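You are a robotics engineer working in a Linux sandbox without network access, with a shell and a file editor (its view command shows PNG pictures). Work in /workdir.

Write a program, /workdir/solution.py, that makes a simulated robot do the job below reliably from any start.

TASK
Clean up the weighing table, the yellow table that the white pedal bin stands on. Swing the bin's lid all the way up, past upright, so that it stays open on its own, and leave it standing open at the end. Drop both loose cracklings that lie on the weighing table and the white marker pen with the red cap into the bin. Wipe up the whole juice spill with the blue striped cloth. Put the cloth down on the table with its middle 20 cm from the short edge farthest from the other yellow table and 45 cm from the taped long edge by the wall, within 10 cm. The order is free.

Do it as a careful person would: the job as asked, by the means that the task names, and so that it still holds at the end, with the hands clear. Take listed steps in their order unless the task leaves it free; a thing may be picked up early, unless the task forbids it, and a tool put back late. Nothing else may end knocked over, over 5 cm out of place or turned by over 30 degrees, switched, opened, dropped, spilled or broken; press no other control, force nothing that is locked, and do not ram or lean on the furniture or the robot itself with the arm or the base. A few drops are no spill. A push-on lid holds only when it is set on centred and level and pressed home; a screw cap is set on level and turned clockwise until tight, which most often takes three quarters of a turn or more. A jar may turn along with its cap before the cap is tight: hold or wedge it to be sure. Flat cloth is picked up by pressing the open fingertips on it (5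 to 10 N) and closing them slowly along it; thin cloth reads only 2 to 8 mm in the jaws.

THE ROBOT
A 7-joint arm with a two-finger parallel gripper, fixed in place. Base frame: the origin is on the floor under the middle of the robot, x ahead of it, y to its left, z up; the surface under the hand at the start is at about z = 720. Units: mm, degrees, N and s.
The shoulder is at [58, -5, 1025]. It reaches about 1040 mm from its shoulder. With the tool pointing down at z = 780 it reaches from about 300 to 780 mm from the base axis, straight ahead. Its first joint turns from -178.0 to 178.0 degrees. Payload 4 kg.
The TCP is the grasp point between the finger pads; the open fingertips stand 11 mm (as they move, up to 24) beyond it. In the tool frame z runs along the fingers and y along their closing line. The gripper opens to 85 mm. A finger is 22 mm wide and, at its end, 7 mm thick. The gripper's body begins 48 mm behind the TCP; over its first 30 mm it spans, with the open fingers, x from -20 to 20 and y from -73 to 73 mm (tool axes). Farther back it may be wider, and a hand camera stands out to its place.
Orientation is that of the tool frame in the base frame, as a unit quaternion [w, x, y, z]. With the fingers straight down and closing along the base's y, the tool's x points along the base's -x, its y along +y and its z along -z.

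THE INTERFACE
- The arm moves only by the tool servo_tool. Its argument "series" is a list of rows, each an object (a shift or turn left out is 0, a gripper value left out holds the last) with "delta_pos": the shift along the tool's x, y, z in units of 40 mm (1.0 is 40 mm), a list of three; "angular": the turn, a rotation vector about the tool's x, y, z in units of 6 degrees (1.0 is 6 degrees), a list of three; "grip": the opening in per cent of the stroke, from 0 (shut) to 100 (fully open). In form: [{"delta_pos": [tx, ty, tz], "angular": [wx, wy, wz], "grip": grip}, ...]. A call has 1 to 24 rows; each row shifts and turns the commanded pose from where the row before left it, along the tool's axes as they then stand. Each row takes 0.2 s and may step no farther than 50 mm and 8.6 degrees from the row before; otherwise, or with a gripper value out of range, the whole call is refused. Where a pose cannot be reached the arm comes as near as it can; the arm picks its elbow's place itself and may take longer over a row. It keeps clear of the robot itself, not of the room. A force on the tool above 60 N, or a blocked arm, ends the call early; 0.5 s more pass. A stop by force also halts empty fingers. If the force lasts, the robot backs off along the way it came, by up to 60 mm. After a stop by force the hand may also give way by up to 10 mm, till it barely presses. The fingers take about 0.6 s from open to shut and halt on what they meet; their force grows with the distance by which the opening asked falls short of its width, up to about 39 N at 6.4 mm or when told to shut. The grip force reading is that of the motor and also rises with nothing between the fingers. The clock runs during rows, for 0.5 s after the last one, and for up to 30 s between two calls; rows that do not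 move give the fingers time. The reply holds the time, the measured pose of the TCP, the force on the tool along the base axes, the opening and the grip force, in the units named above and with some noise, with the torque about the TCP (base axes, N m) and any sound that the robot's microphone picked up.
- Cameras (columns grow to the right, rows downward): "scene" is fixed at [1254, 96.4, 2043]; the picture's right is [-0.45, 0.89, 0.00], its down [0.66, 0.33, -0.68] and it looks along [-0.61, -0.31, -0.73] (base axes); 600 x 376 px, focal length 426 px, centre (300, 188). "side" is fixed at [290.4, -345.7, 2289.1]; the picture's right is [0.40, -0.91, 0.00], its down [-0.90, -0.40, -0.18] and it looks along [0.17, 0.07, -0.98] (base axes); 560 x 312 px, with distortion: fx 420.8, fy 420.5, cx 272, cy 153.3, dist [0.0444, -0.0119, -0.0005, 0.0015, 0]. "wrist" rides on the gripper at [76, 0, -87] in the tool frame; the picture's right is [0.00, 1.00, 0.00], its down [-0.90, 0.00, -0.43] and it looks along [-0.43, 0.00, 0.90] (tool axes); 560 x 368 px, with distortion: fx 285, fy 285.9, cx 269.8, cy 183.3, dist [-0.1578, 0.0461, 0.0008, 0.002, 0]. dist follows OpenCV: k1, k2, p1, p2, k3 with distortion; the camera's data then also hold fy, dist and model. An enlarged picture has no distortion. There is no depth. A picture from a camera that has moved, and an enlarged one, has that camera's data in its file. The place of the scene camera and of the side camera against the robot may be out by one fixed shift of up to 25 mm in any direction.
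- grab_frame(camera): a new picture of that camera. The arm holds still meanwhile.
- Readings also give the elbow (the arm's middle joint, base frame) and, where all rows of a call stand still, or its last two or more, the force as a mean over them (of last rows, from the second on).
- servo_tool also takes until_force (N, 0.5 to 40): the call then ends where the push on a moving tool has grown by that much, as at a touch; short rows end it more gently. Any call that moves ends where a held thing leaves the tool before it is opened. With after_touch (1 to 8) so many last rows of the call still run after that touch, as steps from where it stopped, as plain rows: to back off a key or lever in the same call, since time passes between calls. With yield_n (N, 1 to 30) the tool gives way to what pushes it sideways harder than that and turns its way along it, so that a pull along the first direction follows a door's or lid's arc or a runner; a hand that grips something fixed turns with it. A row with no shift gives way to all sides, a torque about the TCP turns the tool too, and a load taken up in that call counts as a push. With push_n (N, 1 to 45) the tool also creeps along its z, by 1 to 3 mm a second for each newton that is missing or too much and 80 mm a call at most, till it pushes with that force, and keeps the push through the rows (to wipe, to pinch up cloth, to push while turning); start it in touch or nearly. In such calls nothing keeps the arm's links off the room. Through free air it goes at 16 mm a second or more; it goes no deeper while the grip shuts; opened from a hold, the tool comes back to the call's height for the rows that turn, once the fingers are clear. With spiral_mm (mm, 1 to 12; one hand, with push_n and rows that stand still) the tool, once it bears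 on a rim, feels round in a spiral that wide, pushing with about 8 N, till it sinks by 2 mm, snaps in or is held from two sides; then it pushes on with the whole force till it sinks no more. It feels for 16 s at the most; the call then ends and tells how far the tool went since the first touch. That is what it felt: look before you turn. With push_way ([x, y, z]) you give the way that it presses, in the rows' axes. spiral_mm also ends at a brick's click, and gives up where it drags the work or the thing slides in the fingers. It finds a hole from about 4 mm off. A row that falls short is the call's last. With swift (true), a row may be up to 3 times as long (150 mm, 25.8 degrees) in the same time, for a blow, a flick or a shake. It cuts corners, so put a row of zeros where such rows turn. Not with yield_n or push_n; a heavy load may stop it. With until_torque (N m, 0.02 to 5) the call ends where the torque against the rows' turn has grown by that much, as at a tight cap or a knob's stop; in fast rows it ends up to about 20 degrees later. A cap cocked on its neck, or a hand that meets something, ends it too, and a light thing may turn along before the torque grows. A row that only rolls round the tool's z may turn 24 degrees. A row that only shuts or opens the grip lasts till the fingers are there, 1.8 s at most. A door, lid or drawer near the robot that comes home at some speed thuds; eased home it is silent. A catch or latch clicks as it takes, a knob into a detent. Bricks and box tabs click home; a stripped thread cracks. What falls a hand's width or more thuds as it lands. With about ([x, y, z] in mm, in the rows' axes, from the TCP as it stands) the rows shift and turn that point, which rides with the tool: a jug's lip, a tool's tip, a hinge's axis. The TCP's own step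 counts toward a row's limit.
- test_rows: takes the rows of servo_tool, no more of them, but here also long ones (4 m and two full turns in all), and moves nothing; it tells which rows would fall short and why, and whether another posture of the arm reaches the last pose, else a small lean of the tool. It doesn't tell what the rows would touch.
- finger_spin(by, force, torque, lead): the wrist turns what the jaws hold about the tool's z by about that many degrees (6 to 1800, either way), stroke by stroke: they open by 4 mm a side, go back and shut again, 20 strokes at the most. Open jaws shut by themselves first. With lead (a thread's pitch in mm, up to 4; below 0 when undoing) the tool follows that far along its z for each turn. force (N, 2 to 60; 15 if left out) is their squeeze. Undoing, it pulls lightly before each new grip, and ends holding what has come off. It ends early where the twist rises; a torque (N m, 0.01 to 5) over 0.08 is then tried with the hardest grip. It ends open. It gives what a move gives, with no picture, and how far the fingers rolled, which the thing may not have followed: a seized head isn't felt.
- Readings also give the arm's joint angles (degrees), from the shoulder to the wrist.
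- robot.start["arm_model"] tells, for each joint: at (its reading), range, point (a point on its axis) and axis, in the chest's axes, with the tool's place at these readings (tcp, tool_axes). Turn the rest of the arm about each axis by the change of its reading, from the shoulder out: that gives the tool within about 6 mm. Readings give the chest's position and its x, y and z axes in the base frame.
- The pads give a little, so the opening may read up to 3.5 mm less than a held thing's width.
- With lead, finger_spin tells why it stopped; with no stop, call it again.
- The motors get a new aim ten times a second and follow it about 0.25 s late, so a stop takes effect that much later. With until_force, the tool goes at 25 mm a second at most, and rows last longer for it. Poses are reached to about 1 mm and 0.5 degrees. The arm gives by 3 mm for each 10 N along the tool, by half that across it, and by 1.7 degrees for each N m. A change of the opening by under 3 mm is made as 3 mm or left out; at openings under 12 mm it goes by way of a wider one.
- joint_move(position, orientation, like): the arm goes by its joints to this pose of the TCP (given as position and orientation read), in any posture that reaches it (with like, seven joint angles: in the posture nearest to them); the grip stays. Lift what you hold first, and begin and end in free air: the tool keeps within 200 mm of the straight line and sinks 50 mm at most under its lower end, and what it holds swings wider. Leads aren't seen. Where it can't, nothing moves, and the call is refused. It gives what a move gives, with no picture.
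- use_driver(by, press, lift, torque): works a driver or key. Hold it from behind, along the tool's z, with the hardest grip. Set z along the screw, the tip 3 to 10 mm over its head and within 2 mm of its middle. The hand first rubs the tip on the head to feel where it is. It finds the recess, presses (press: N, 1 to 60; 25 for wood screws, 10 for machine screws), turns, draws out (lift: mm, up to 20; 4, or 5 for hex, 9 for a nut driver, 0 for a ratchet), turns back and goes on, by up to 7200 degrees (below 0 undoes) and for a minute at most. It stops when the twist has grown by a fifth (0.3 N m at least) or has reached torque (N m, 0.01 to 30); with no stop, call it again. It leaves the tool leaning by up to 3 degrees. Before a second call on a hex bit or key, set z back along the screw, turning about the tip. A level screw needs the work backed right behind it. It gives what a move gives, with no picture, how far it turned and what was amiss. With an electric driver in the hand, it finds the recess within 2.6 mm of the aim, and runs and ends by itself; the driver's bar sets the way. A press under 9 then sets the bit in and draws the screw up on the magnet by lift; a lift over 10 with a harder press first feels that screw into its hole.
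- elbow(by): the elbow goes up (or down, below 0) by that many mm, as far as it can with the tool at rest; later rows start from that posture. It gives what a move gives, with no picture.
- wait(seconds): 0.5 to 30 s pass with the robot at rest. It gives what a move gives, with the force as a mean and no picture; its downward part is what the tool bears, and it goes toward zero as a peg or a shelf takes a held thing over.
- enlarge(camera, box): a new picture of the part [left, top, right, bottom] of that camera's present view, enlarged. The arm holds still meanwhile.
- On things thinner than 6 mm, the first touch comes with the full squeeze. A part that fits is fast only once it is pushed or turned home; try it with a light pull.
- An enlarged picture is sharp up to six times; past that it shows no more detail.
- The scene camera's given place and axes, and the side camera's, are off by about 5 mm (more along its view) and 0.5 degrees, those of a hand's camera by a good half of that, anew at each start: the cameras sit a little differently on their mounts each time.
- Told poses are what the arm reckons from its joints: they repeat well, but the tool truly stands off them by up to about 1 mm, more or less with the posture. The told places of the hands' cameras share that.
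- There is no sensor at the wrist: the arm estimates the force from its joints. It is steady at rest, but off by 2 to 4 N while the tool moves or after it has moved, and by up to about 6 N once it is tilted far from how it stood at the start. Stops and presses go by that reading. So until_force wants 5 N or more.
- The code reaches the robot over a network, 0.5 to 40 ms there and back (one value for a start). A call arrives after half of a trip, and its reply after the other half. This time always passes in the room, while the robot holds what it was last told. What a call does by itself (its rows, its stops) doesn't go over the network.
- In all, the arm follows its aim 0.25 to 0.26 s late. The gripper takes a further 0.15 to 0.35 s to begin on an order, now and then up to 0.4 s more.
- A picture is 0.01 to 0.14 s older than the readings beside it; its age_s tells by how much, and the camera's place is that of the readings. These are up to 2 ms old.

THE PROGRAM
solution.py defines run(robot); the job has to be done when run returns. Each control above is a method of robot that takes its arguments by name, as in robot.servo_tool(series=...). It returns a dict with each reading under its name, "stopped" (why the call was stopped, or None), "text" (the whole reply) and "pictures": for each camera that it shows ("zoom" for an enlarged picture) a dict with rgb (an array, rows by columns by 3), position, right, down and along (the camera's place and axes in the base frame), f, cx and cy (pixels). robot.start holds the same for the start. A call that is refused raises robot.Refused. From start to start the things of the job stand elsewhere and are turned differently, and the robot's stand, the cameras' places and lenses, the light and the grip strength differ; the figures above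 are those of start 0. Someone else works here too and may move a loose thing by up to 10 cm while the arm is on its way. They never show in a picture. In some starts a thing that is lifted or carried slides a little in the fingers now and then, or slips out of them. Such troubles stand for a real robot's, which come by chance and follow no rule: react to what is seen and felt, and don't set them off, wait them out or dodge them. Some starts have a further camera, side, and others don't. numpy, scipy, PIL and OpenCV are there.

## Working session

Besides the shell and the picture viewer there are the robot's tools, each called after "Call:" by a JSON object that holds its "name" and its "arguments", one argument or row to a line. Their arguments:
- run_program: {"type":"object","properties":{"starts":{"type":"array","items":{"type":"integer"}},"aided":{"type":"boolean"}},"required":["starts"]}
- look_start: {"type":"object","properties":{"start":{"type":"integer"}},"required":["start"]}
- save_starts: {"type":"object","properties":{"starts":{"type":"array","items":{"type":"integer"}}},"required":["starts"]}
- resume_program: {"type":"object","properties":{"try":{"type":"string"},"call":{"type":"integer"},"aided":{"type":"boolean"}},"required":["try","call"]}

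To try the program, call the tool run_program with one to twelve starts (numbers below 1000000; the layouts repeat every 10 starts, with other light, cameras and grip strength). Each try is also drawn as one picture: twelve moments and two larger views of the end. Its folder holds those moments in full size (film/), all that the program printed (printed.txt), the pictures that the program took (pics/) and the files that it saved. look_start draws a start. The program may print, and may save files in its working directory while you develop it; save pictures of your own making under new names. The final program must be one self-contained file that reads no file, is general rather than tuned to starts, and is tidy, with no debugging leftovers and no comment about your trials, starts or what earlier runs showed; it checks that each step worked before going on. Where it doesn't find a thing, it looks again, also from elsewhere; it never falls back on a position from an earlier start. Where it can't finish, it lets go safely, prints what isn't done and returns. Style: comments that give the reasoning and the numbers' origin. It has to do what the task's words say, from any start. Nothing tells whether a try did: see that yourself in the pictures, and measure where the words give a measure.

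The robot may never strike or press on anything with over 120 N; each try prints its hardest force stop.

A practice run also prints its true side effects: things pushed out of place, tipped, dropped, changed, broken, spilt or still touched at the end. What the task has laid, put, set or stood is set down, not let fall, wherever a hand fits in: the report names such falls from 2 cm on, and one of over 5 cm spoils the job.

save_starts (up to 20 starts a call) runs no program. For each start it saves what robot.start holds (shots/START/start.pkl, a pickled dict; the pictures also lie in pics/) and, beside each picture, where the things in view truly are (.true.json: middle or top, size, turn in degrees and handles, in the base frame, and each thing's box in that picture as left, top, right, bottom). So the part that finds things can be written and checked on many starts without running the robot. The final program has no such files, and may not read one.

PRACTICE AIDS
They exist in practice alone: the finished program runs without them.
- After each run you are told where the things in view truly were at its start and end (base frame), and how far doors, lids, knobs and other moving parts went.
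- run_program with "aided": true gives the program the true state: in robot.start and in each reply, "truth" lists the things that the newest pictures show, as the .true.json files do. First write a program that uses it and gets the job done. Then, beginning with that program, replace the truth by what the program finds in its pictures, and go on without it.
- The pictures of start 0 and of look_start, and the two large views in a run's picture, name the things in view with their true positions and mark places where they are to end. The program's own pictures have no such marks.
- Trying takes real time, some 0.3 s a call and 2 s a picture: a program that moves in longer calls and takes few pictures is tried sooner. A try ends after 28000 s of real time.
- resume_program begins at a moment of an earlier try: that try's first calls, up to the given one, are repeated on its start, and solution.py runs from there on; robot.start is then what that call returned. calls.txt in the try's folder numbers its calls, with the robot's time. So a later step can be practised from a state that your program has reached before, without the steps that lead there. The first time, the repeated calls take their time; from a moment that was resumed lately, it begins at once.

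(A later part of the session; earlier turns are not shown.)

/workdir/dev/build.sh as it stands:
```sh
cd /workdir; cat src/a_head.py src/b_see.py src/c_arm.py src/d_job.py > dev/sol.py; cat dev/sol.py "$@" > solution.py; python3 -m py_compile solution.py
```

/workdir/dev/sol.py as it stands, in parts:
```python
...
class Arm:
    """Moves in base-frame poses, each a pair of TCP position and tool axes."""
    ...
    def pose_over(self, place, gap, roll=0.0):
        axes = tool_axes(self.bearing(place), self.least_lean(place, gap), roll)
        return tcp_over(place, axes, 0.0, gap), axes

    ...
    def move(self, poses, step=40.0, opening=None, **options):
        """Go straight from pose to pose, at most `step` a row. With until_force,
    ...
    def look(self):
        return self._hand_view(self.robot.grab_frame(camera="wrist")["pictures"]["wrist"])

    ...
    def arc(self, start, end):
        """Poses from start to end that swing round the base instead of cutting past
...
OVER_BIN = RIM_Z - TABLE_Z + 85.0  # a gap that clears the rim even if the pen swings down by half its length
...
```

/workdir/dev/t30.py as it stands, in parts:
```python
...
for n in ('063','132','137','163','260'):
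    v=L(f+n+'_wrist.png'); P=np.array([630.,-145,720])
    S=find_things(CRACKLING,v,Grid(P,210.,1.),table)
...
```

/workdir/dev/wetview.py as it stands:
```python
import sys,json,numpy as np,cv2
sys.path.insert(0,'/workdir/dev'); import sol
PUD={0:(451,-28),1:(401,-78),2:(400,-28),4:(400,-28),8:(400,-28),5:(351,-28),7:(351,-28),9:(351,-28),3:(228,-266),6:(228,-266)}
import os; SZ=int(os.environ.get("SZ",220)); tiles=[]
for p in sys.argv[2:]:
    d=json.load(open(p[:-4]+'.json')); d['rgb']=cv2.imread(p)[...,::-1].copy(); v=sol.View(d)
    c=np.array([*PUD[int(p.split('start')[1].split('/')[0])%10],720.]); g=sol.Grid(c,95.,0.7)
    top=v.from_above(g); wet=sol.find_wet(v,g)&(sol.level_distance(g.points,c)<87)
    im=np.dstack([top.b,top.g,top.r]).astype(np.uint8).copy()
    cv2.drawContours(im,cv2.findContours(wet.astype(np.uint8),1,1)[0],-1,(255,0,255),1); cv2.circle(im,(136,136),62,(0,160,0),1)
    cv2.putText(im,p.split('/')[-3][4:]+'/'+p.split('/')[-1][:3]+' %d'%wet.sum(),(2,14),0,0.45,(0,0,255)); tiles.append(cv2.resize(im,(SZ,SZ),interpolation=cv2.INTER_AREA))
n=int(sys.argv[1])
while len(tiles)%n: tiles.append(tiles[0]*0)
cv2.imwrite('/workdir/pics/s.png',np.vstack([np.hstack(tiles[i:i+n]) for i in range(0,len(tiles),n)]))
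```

```bash
cd /workdir && sed -e 's/ q \[[^]]*\]//' runs/060_start73414/trace.txt | grep -E "look_closely|squeeze\(12|bin_one" | cut -c1-170; sed -e "s#^for n in (.*#f='runs/060_start73414/pics/'\nfor n in [p[-13:-10] for p in sorted(glob.glob(f+'*wrist.png')) if 950<load(p).position[2]<1000 and load(p).position[1]>100]:#; s/630.,-145,720/480.,160,720/" dev/t30.py > dev/t32.py; python3 dev/t32.py
```

```text
  87.2 look_closely(crackling,[ 597. -210.  720.]) -> None | tips [ 597.1 -209.8  883.9] w 84.8 F 0
  91.6 look_closely(crackling,[ 633.  -143.1  720. ]) -> (View,None,pts1605[ 630.9 -142.5  720. ]) | tips [ 632.8 -144.3  883.8] w 84.8 F 0
 103.3 squeeze(12.0) -> True | tips [ 629.4 -142.7  722.1] w 25.2 F 13
 116.5 look_closely(crackling,[480. 160. 720.]) -> (View,None,pts2286[484.  163.4 720. ]) | tips [479.5 159.9 884.1] w 85.3 F 0
 129.8 squeeze(12.0) -> True | tips [483.9 163.8 720.4] w 24.4 F 26
 146.9 bin_one(crackling) -> None | tips [ 545.6 -466.9 1166.7] w 85.3 F 0
[1. 1. 1.]
091 [(array([483., 162.]), 0.27)] True [25. 31.] 0.020859617985888704 True
    253.0 206.0 0.974981046247157
```

View /workdir/pics/s.png

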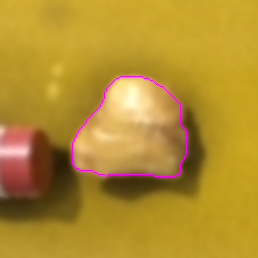

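```bash
cd /workdir && sh dev/build.sh; cp solution.py dev/sol_061.py; diff dev/sol_055.py solution.py | grep '^>' ; awk 'length>120' solution.py; tail -4 solution.py
```

```text
> ON_EDGE = 2.8     # a crackling that stands on its edge looks up to this many times as long as wide
>         longest = min(39.0, narrow * (ON_EDGE if clarity > 0.06 else 1.9))
>         if (grid.sample(usable, place) and wide < longest and np.median(top.redness[blob]) > 0.07
>     inside = ndimage.binary_propagation(radius < 5.0, mask=grid.opened(np.isin(mask, (cv2.GC_FGD, cv2.GC_PR_FGD)), 3.0))
>     if not CRACKLING.width - 8.0 < max(widths) < min(CRACKLING.width + 13.0, ON_EDGE * min(widths)):
>     lies_flat = min(widths) > max(CRACKLING.width - 11.0, max(widths) / 1.7)
>     # one goes; over wood, film and juice by 0.6 % in their smoothest direction. A
>     # narrow spot is seldom a crackling, so it has to show its facets more clearly.
>     tan = (top.warm & ~top.red)[core].mean() > 0.7
>     return grid.points[inside] if bright and tan and relief > (0.009 if lies_flat else 0.018) else None

def run(robot):
    undone = Job(robot).do()
    print("Not done: " + "; ".join(undone) if undone else "Done.")
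```

Call:
{"name": "run_program", "arguments": {
  "starts": [518260,518261,518262,518263,518264,518265,518266,518267,518268,518269]
}}

```text
start 518260: the program ran to its end; ended at 293 s after 142 calls; force stops 0; side effects: none; picture: runs/061_start518260/film.png
truly, at the start (base frame, mm): pedal bin lid middle [599.0, -469.0, 1083.0], turned to -0.0 degrees (shut 0.0, open 94.0); pork crackling middle [391.0, 116.0, 727.0], turned -168.0 degrees; pedal bin middle [600.0, -470.0, 892.0], turned -135.0 degrees; pork crackling middle [374.0, 5.0, 726.0], turned -81.0 degrees; marker pen middle [440.0, 170.0, 729.0], turned -180.0 degrees; dish cloth middle [699.0, -49.0, 721.0], its own corners [[875.0, -185.0, 721.0], [835.0, 116.0, 721.0], [533.0, 81.0, 721.0], [573.0, -219.0, 721.0]], 100% lying open; weighing table top [730.0, -300.0, 720.0], turned 90.0 degrees
truly, at the end (base frame, mm): pedal bin lid middle [705.0, -575.0, 1194.0], turned to 94.0 degrees (shut 0.0, open 94.0); pork crackling middle [582.0, -546.0, 751.0], turned 170.0 degrees; pedal bin middle [600.0, -470.0, 892.0], turned -135.0 degrees; pork crackling middle [538.0, -519.0, 749.0], turned -166.0 degrees; marker pen middle [604.0, -474.0, 753.0], turned 139.0 degrees; dish cloth middle [586.0, 21.0, 735.0], its own corners [[637.0, 23.0, 721.0], [592.0, 57.0, 721.0], [562.0, -2.0, 730.0], [633.0, 31.0, 729.0]], 15% lying open; weighing table top [730.0, -300.0, 720.0], turned 90.0 degrees
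truly, parts that move: pedal bin lid turns from 0 (shut) to 94 (open) degrees: -0 at the start, -0 to 94 on the way, 94 at the end; pedal turns from 0 (shut) to 6 (open) degrees: -0 at the start, -0 to -0 on the way, -0 at the end
Done.

start 518261: the program ran to its end; ended at 280 s after 142 calls; force stops 0; side effects: none; picture: runs/061_start518261/film.png
truly, at the start (base frame, mm): pedal bin lid middle [549.0, -519.0, 1083.0], turned to -0.0 degrees (shut 0.0, open 94.0); pork crackling middle [335.0, 42.0, 727.0], turned 73.0 degrees; pedal bin middle [550.0, -520.0, 892.0], turned -135.0 degrees; pork crackling middle [335.0, -190.0, 726.0], turned -45.0 degrees; marker pen middle [390.0, 120.0, 729.0], turned -180.0 degrees; dish cloth middle [649.0, -99.0, 721.0], its own corners [[825.0, -235.0, 721.0], [785.0, 66.0, 721.0], [483.0, 31.0, 721.0], [523.0, -269.0, 721.0]], 100% lying open; weighing table top [680.0, -350.0, 720.0], turned 90.0 degrees
truly, at the end (base frame, mm): pedal bin lid middle [655.0, -625.0, 1194.0], turned to 94.0 degrees (shut 0.0, open 94.0); pork crackling middle [489.0, -442.0, 751.0], turned -139.0 degrees; pedal bin middle [550.0, -520.0, 892.0], turned -135.0 degrees; pork crackling middle [500.0, -554.0, 750.0], turned -59.0 degrees; marker pen middle [556.0, -526.0, 753.0], turned 133.0 degrees; dish cloth middle [515.0, -23.0, 734.0], its own corners [[551.0, -4.0, 730.0], [586.0, 20.0, 726.0], [496.0, 60.0, 721.0], [457.0, -13.0, 734.0]], 20% lying open; weighing table top [680.0, -350.0, 720.0], turned 90.0 degrees
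truly, parts that move: pedal bin lid turns from 0 (shut) to 94 (open) degrees: -0 at the start, -0 to 94 on the way, 94 at the end; pedal turns from 0 (shut) to 6 (open) degrees: -0 at the start, -0 to -0 on the way, -0 at the end
Done.

start 518262: the program ran to its end; ended at 326 s after 171 calls; force stops 0; side effects: none; picture: runs/061_start518262/film.png
truly, at the start (base frame, mm): pedal bin lid middle [549.0, -469.0, 1083.0], turned to -0.0 degrees (shut 0.0, open 94.0); pork crackling middle [306.0, 132.0, 727.0], turned 3.0 degrees; pedal bin middle [550.0, -470.0, 892.0], turned -135.0 degrees; pork crackling middle [390.0, -109.0, 726.0], turned -170.0 degrees; marker pen middle [390.0, 170.0, 729.0], turned -180.0 degrees; dish cloth middle [649.0, -49.0, 721.0], its own corners [[825.0, -185.0, 721.0], [785.0, 116.0, 721.0], [483.0, 81.0, 721.0], [523.0, -219.0, 721.0]], 100% lying open; weighing table top [680.0, -300.0, 720.0], turned 90.0 degrees
truly, at the end (base frame, mm): pedal bin lid middle [655.0, -575.0, 1194.0], turned to 94.0 degrees (shut 0.0, open 94.0); pork crackling middle [489.0, -398.0, 751.0], turned 159.0 degrees; pedal bin middle [550.0, -470.0, 892.0], turned -135.0 degrees; pork crackling middle [533.0, -516.0, 749.0], turned 76.0 degrees; marker pen middle [554.0, -474.0, 753.0], turned 136.0 degrees; dish cloth middle [515.0, 52.0, 736.0], its own corners [[559.0, 54.0, 721.0], [570.0, 108.0, 721.0], [499.0, 61.0, 721.0], [450.0, 52.0, 725.0]], 19% lying open; weighing table top [680.0, -300.0, 720.0], turned 90.0 degrees
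truly, parts that move: pedal bin lid turns from 0 (shut) to 94 (open) degrees: -0 at the start, -0 to 94 on the way, 94 at the end; pedal turns from 0 (shut) to 6 (open) degrees: -0 at the start, -0 to -0 on the way, -0 at the end
crackling: stopped in row 3: the held thing left the tool; the commanded pose is now the measured one
crackling: stopped in row 19: the held thing left the tool; the commanded pose is now the measured one
Done.

start 518263: the program ran to its end; ended at 298 s after 148 calls; force stops 0; side effects: none; picture: runs/061_start518263/film.png
truly, at the start (base frame, mm): pedal bin lid middle [21.0, -685.0, 1083.0], turned to -0.0 degrees (shut 0.0, open 94.0); pork crackling middle [346.0, -46.0, 727.0], turned -20.0 degrees; pedal bin middle [21.0, -686.0, 892.0], turned -180.0 degrees; pork crackling middle [150.0, -229.0, 726.0], turned 61.0 degrees; marker pen middle [361.0, -120.0, 729.0], turned 135.0 degrees; dish cloth middle [389.0, -458.0, 721.0], its own corners [[417.0, -678.0, 721.0], [602.0, -438.0, 721.0], [364.0, -249.0, 721.0], [180.0, -489.0, 721.0]], 100% lying open; weighing table top [233.0, -658.0, 720.0], turned 45.0 degrees
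truly, at the end (base frame, mm): pedal bin lid middle [21.0, -834.0, 1194.0], turned to 94.0 degrees (shut 0.0, open 94.0); pork crackling middle [68.0, -695.0, 749.0], turned 3.0 degrees; pedal bin middle [21.0, -686.0, 892.0], turned 180.0 degrees; pork crackling middle [-4.0, -691.0, 750.0], turned -22.0 degrees; marker pen middle [22.0, -690.0, 753.0], turned 87.0 degrees; dish cloth middle [376.0, -314.0, 736.0], its own corners [[368.0, -334.0, 721.0], [450.0, -304.0, 723.0], [405.0, -278.0, 725.0], [308.0, -290.0, 727.0]], 16% lying open; weighing table top [233.0, -658.0, 720.0], turned 45.0 degrees
truly, parts that move: pedal bin lid turns from 0 (shut) to 94 (open) degrees: -0 at the start, -0 to 94 on the way, 94 at the end; pedal turns from 0 (shut) to 6 (open) degrees: -0 at the start, -0 to -0 on the way, -0 at the end
Done.

start 518264: the program ran to its end; ended at 284 s after 144 calls; force stops 0; side effects: none; picture: runs/061_start518264/film.png
truly, at the start (base frame, mm): pedal bin lid middle [549.0, -469.0, 1083.0], turned to -0.0 degrees (shut 0.0, open 94.0); pork crackling middle [377.0, 231.0, 727.0], turned -80.0 degrees; pedal bin middle [550.0, -470.0, 892.0], turned -135.0 degrees; pork crackling middle [306.0, -204.0, 726.0], turned 89.0 degrees; marker pen middle [390.0, 170.0, 729.0], turned -180.0 degrees; dish cloth middle [649.0, -49.0, 721.0], its own corners [[825.0, -185.0, 721.0], [785.0, 116.0, 721.0], [483.0, 81.0, 721.0], [523.0, -219.0, 721.0]], 100% lying open; weighing table top [680.0, -300.0, 720.0], turned 90.0 degrees
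truly, at the end (base frame, mm): pedal bin lid middle [655.0, -575.0, 1194.0], turned to 94.0 degrees (shut 0.0, open 94.0); pork crackling middle [528.0, -498.0, 751.0], turned 129.0 degrees; pedal bin middle [550.0, -470.0, 892.0], turned -135.0 degrees; pork crackling middle [544.0, -392.0, 749.0], turned -5.0 degrees; marker pen middle [556.0, -497.0, 752.0], turned 134.0 degrees; dish cloth middle [520.0, 28.0, 738.0], its own corners [[552.0, 46.0, 725.0], [581.0, 114.0, 725.0], [459.0, 26.0, 722.0], [477.0, 20.0, 726.0]], 21% lying open; weighing table top [680.0, -300.0, 720.0], turned 90.0 degrees
truly, parts that move: pedal bin lid turns from 0 (shut) to 94 (open) degrees: -0 at the start, -0 to 94 on the way, 94 at the end; pedal turns from 0 (shut) to 6 (open) degrees: -0 at the start, -0 to -0 on the way, -0 at the end
Done.

start 518265: the program ran to its end; ended at 327 s after 170 calls; force stops 0; side effects: none; picture: runs/061_start518265/film.png
truly, at the start (base frame, mm): pedal bin lid middle [499.0, -469.0, 1083.0], turned to -0.0 degrees (shut 0.0, open 94.0); pork crackling middle [304.0, 79.0, 727.0], turned 3.0 degrees; pedal bin middle [500.0, -470.0, 892.0], turned -135.0 degrees; pork crackling middle [276.0, -207.0, 726.0], turned -88.0 degrees; marker pen middle [340.0, 170.0, 729.0], turned -180.0 degrees; dish cloth middle [599.0, -49.0, 721.0], its own corners [[775.0, -185.0, 721.0], [735.0, 116.0, 721.0], [433.0, 81.0, 721.0], [473.0, -219.0, 721.0]], 100% lying open; weighing table top [630.0, -300.0, 720.0], turned 90.0 degrees
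truly, at the end (base frame, mm): pedal bin lid middle [605.0, -575.0, 1194.0], turned to 94.0 degrees (shut 0.0, open 94.0); pork crackling middle [532.0, -567.0, 750.0], turned -36.0 degrees; pedal bin middle [500.0, -470.0, 892.0], turned -135.0 degrees; pork crackling middle [491.0, -370.0, 749.0], turned 92.0 degrees; marker pen middle [503.0, -473.0, 753.0], turned 133.0 degrees; dish cloth middle [478.0, 38.0, 736.0], its own corners [[511.0, 31.0, 728.0], [465.0, 87.0, 723.0], [438.0, 63.0, 721.0], [430.0, 35.0, 728.0]], 18% lying open; weighing table top [630.0, -300.0, 720.0], turned 90.0 degrees
truly, parts that move: pedal bin lid turns from 0 (shut) to 94 (open) degrees: -0 at the start, -0 to 94 on the way, 94 at the end; pedal turns from 0 (shut) to 6 (open) degrees: -0 at the start, -0 to -0 on the way, -0 at the end
crackling: the fingers rode up on it, so it was not lifted
crackling: the fingers rode up on it, so it was not lifted
Done.

start 518266: the program ran to its end; ended at 283 s after 142 calls; force stops 0; side effects: none; picture: runs/061_start518266/film.png
truly, at the start (base frame, mm): pedal bin lid middle [21.0, -685.0, 1083.0], turned to -0.0 degrees (shut 0.0, open 94.0); pork crackling middle [316.0, -232.0, 727.0], turned -167.0 degrees; pedal bin middle [21.0, -686.0, 892.0], turned -180.0 degrees; pork crackling middle [140.0, -211.0, 726.0], turned -53.0 degrees; marker pen middle [361.0, -120.0, 729.0], turned 135.0 degrees; dish cloth middle [389.0, -458.0, 721.0], its own corners [[417.0, -678.0, 721.0], [602.0, -438.0, 721.0], [364.0, -249.0, 721.0], [180.0, -489.0, 721.0]], 100% lying open; weighing table top [233.0, -658.0, 720.0], turned 45.0 degrees
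truly, at the end (base frame, mm): pedal bin lid middle [21.0, -834.0, 1194.0], turned to 94.0 degrees (shut 0.0, open 94.0); pork crackling middle [-34.0, -718.0, 751.0], turned 103.0 degrees; pedal bin middle [21.0, -686.0, 892.0], turned 180.0 degrees; pork crackling middle [95.0, -636.0, 750.0], turned 166.0 degrees; marker pen middle [22.0, -696.0, 753.0], turned 88.0 degrees; dish cloth middle [355.0, -316.0, 734.0], its own corners [[379.0, -337.0, 724.0], [431.0, -313.0, 721.0], [354.0, -232.0, 721.0], [332.0, -321.0, 722.0]], 20% lying open; weighing table top [233.0, -658.0, 720.0], turned 45.0 degrees
truly, parts that move: pedal bin lid turns from 0 (shut) to 94 (open) degrees: -0 at the start, -0 to 94 on the way, 94 at the end; pedal turns from 0 (shut) to 6 (open) degrees: -0 at the start, -0 to -0 on the way, -0 at the end
Done.

start 518267: the program ran to its end; ended at 289 s after 143 calls; force stops 0; side effects: none; picture: runs/061_start518267/film.png
truly, at the start (base frame, mm): pedal bin lid middle [499.0, -469.0, 1083.0], turned to -0.0 degrees (shut 0.0, open 94.0); pork crackling middle [353.0, 233.0, 727.0], turned -46.0 degrees; pedal bin middle [500.0, -470.0, 892.0], turned -135.0 degrees; pork crackling middle [275.0, -283.0, 726.0], turned -110.0 degrees; marker pen middle [340.0, 170.0, 729.0], turned -180.0 degrees; dish cloth middle [599.0, -49.0, 721.0], its own corners [[775.0, -185.0, 721.0], [735.0, 116.0, 721.0], [433.0, 81.0, 721.0], [473.0, -219.0, 721.0]], 100% lying open; weighing table top [630.0, -300.0, 720.0], turned 90.0 degrees
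truly, at the end (base frame, mm): pedal bin lid middle [605.0, -575.0, 1194.0], turned to 94.0 degrees (shut 0.0, open 94.0); pedal bin middle [500.0, -470.0, 892.0], turned -135.0 degrees; pork crackling middle [441.0, -518.0, 749.0], turned 139.0 degrees; marker pen middle [504.0, -465.0, 752.0], turned 124.0 degrees; dish cloth middle [467.0, 38.0, 734.0], its own corners [[515.0, 58.0, 724.0], [508.0, 99.0, 726.0], [393.0, 83.0, 721.0], [406.0, 32.0, 725.0]], 19% lying open; weighing table top [630.0, -300.0, 720.0], turned 90.0 degrees
truly, parts that move: pedal bin lid turns from 0 (shut) to 94 (open) degrees: -0 at the start, -0 to 94 on the way, 94 at the end; pedal turns from 0 (shut) to 6 (open) degrees: -0 at the start, -0 to -0 on the way, -0 at the end
Done.

start 518268: the program ran to its end; ended at 290 s after 143 calls; force stops 0; side effects: none; picture: runs/061_start518268/film.png
truly, at the start (base frame, mm): pedal bin lid middle [549.0, -469.0, 1083.0], turned to -0.0 degrees (shut 0.0, open 94.0); pork crackling middle [470.0, 224.0, 727.0], turned -79.0 degrees; pedal bin middle [550.0, -470.0, 892.0], turned -135.0 degrees; pork crackling middle [416.0, 81.0, 726.0], turned -70.0 degrees; marker pen middle [390.0, 170.0, 729.0], turned -180.0 degrees; dish cloth middle [649.0, -49.0, 721.0], its own corners [[825.0, -185.0, 721.0], [785.0, 116.0, 721.0], [483.0, 81.0, 721.0], [523.0, -219.0, 721.0]], 100% lying open; weighing table top [680.0, -300.0, 720.0], turned 90.0 degrees
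truly, at the end (base frame, mm): pedal bin lid middle [655.0, -575.0, 1194.0], turned to 94.0 degrees (shut 0.0, open 94.0); pork crackling middle [450.0, -476.0, 751.0], turned -166.0 degrees; pedal bin middle [550.0, -470.0, 892.0], turned -135.0 degrees; pork crackling middle [597.0, -423.0, 749.0], turned 162.0 degrees; marker pen middle [554.0, -475.0, 753.0], turned 136.0 degrees; dish cloth middle [518.0, 25.0, 735.0], its own corners [[588.0, 31.0, 721.0], [604.0, 85.0, 728.0], [431.0, 15.0, 722.0], [478.0, -2.0, 734.0]], 22% lying open; weighing table top [680.0, -300.0, 720.0], turned 90.0 degrees
truly, parts that move: pedal bin lid turns from 0 (shut) to 94 (open) degrees: -0 at the start, -0 to 94 on the way, 94 at the end; pedal turns from 0 (shut) to 6 (open) degrees: -0 at the start, -0 to -0 on the way, -0 at the end
Done.

start 518269: the program ran to its end; ended at 285 s after 143 calls; force stops 0; side effects: none; picture: runs/061_start518269/film.png
truly, at the start (base frame, mm): pedal bin lid middle [499.0, -469.0, 1083.0], turned to -0.0 degrees (shut 0.0, open 94.0); pork crackling middle [285.0, -117.0, 727.0], turned 162.0 degrees; pedal bin middle [500.0, -470.0, 892.0], turned -135.0 degrees; pork crackling middle [275.0, -186.0, 726.0], turned 142.0 degrees; marker pen middle [340.0, 170.0, 729.0], turned -180.0 degrees; dish cloth middle [599.0, -49.0, 721.0], its own corners [[775.0, -185.0, 721.0], [735.0, 116.0, 721.0], [433.0, 81.0, 721.0], [473.0, -219.0, 721.0]], 100% lying open; weighing table top [630.0, -300.0, 720.0], turned 90.0 degrees
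truly, at the end (base frame, mm): pedal bin lid middle [605.0, -575.0, 1194.0], turned to 94.0 degrees (shut 0.0, open 94.0); pork crackling middle [505.0, -561.0, 751.0], turned -166.0 degrees; pedal bin middle [500.0, -470.0, 892.0], turned -135.0 degrees; pork crackling middle [555.0, -414.0, 749.0], turned 28.0 degrees; marker pen middle [502.0, -473.0, 753.0], turned 138.0 degrees; dish cloth middle [461.0, 48.0, 734.0], its own corners [[467.0, 39.0, 724.0], [540.0, 83.0, 722.0], [429.0, 101.0, 724.0], [402.0, 48.0, 730.0]], 20% lying open; weighing table top [630.0, -300.0, 720.0], turned 90.0 degrees
truly, parts that move: pedal bin lid turns from 0 (shut) to 94 (open) degrees: -0 at the start, -0 to 94 on the way, 94 at the end; pedal turns from 0 (shut) to 6 (open) degrees: -0 at the start, -0 to -0 on the way, -0 at the end
Done.
```

```bash
cd /workdir && cat > dev/e22.py <<'E'

def run(robot):
    arm=Arm(robot); mid=np.array([500.,-470,720])
    for roll in (0.,-60.):
        arm.move(arm.arc((arm.position,arm.axes),arm.pose_over(mid+[-25,25,0],OVER_BIN,roll))); arm.look()
E
sh dev/build.sh dev/e22.py; for d in runs/061_start*; do echo -n "$(ls $d/pics/*zoom.png | wc -l) "; done; L=""; for d in runs/061_start*; do L="$L $(ls $d/pics/*zoom.png | tail -1)"; done; SZ=190 python3 dev/wetview.py 10 $L
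```

```text
3 3 3 3 3 3 3 3 3 3 
```

View /workdir/pics/s.png

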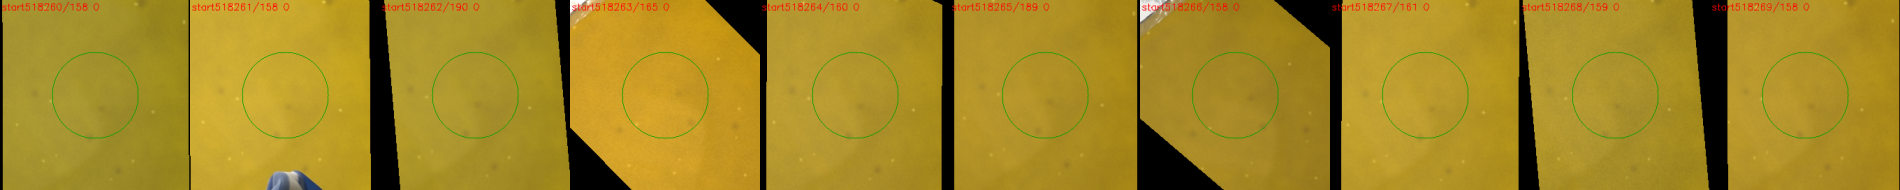

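Call:
{"name": "resume_program", "arguments": {
  "try": "061_start518267",
  "call": 143
}}

```text
start 518267: the program ran to its end; ended at 295 s after 4 calls; force stops 0; side effects: none; picture: runs/062_start518267/film.png
truly, at the start (base frame, mm): pedal bin lid middle [499.0, -469.0, 1083.0], turned to -0.0 degrees (shut 0.0, open 94.0); pork crackling middle [353.0, 233.0, 727.0], turned -46.0 degrees; pedal bin middle [500.0, -470.0, 892.0], turned -135.0 degrees; pork crackling middle [275.0, -283.0, 726.0], turned -110.0 degrees; marker pen middle [340.0, 170.0, 729.0], turned -180.0 degrees; dish cloth middle [599.0, -49.0, 721.0], its own corners [[775.0, -185.0, 721.0], [735.0, 116.0, 721.0], [433.0, 81.0, 721.0], [473.0, -219.0, 721.0]], 100% lying open; weighing table top [630.0, -300.0, 720.0], turned 90.0 degrees
truly, at the end (base frame, mm): pedal bin lid middle [605.0, -575.0, 1194.0], turned to 94.0 degrees (shut 0.0, open 94.0); pork crackling middle [572.0, -410.0, 749.0], turned 163.0 degrees; pedal bin middle [500.0, -470.0, 892.0], turned -135.0 degrees; pork crackling middle [441.0, -518.0, 749.0], turned 139.0 degrees; marker pen middle [504.0, -465.0, 752.0], turned 124.0 degrees; dish cloth middle [467.0, 38.0, 734.0], its own corners [[515.0, 58.0, 724.0], [508.0, 99.0, 726.0], [393.0, 83.0, 721.0], [406.0, 32.0, 725.0]], 19% lying open; weighing table top [630.0, -300.0, 720.0], turned 90.0 degrees; pedal middle [394.0, -364.0, 759.0], turned to -0.0 degrees (shut 0.0, open 6.0); pouch bundle middle [379.0, -675.0, 820.0], turned 115.0 degrees; pouch bundle middle [367.0, -681.0, 820.0], turned 115.0 degrees; pouch bundle middle [354.0, -687.0, 820.0], turned 115.0 degrees
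truly, parts that move: pedal bin lid turns from 0 (shut) to 94 (open) degrees: -0 at the start, -0 to 94 on the way, 94 at the end; pedal turns from 0 (shut) to 6 (open) degrees: -0 at the start, -0 to -0 on the way, -0 at the end
```

```bash
cd /workdir && sh dev/build.sh && cmp solution.py dev/sol_061.py && echo "identical to the tested version"; grep -c "^def run" solution.py; grep -nE "^(import|from) " solution.py; grep -cE "truth|[^_]open\(|_glob|trace" solution.py; tail -3 solution.py
```

```text
identical to the tested version
1
10:from collections import namedtuple
12:import cv2
13:import numpy as np
14:from scipy import ndimage
15:from scipy.spatial.transform import Rotation
0
def run(robot):
    undone = Job(robot).do()
    print("Not done: " + "; ".join(undone) if undone else "Done.")
```

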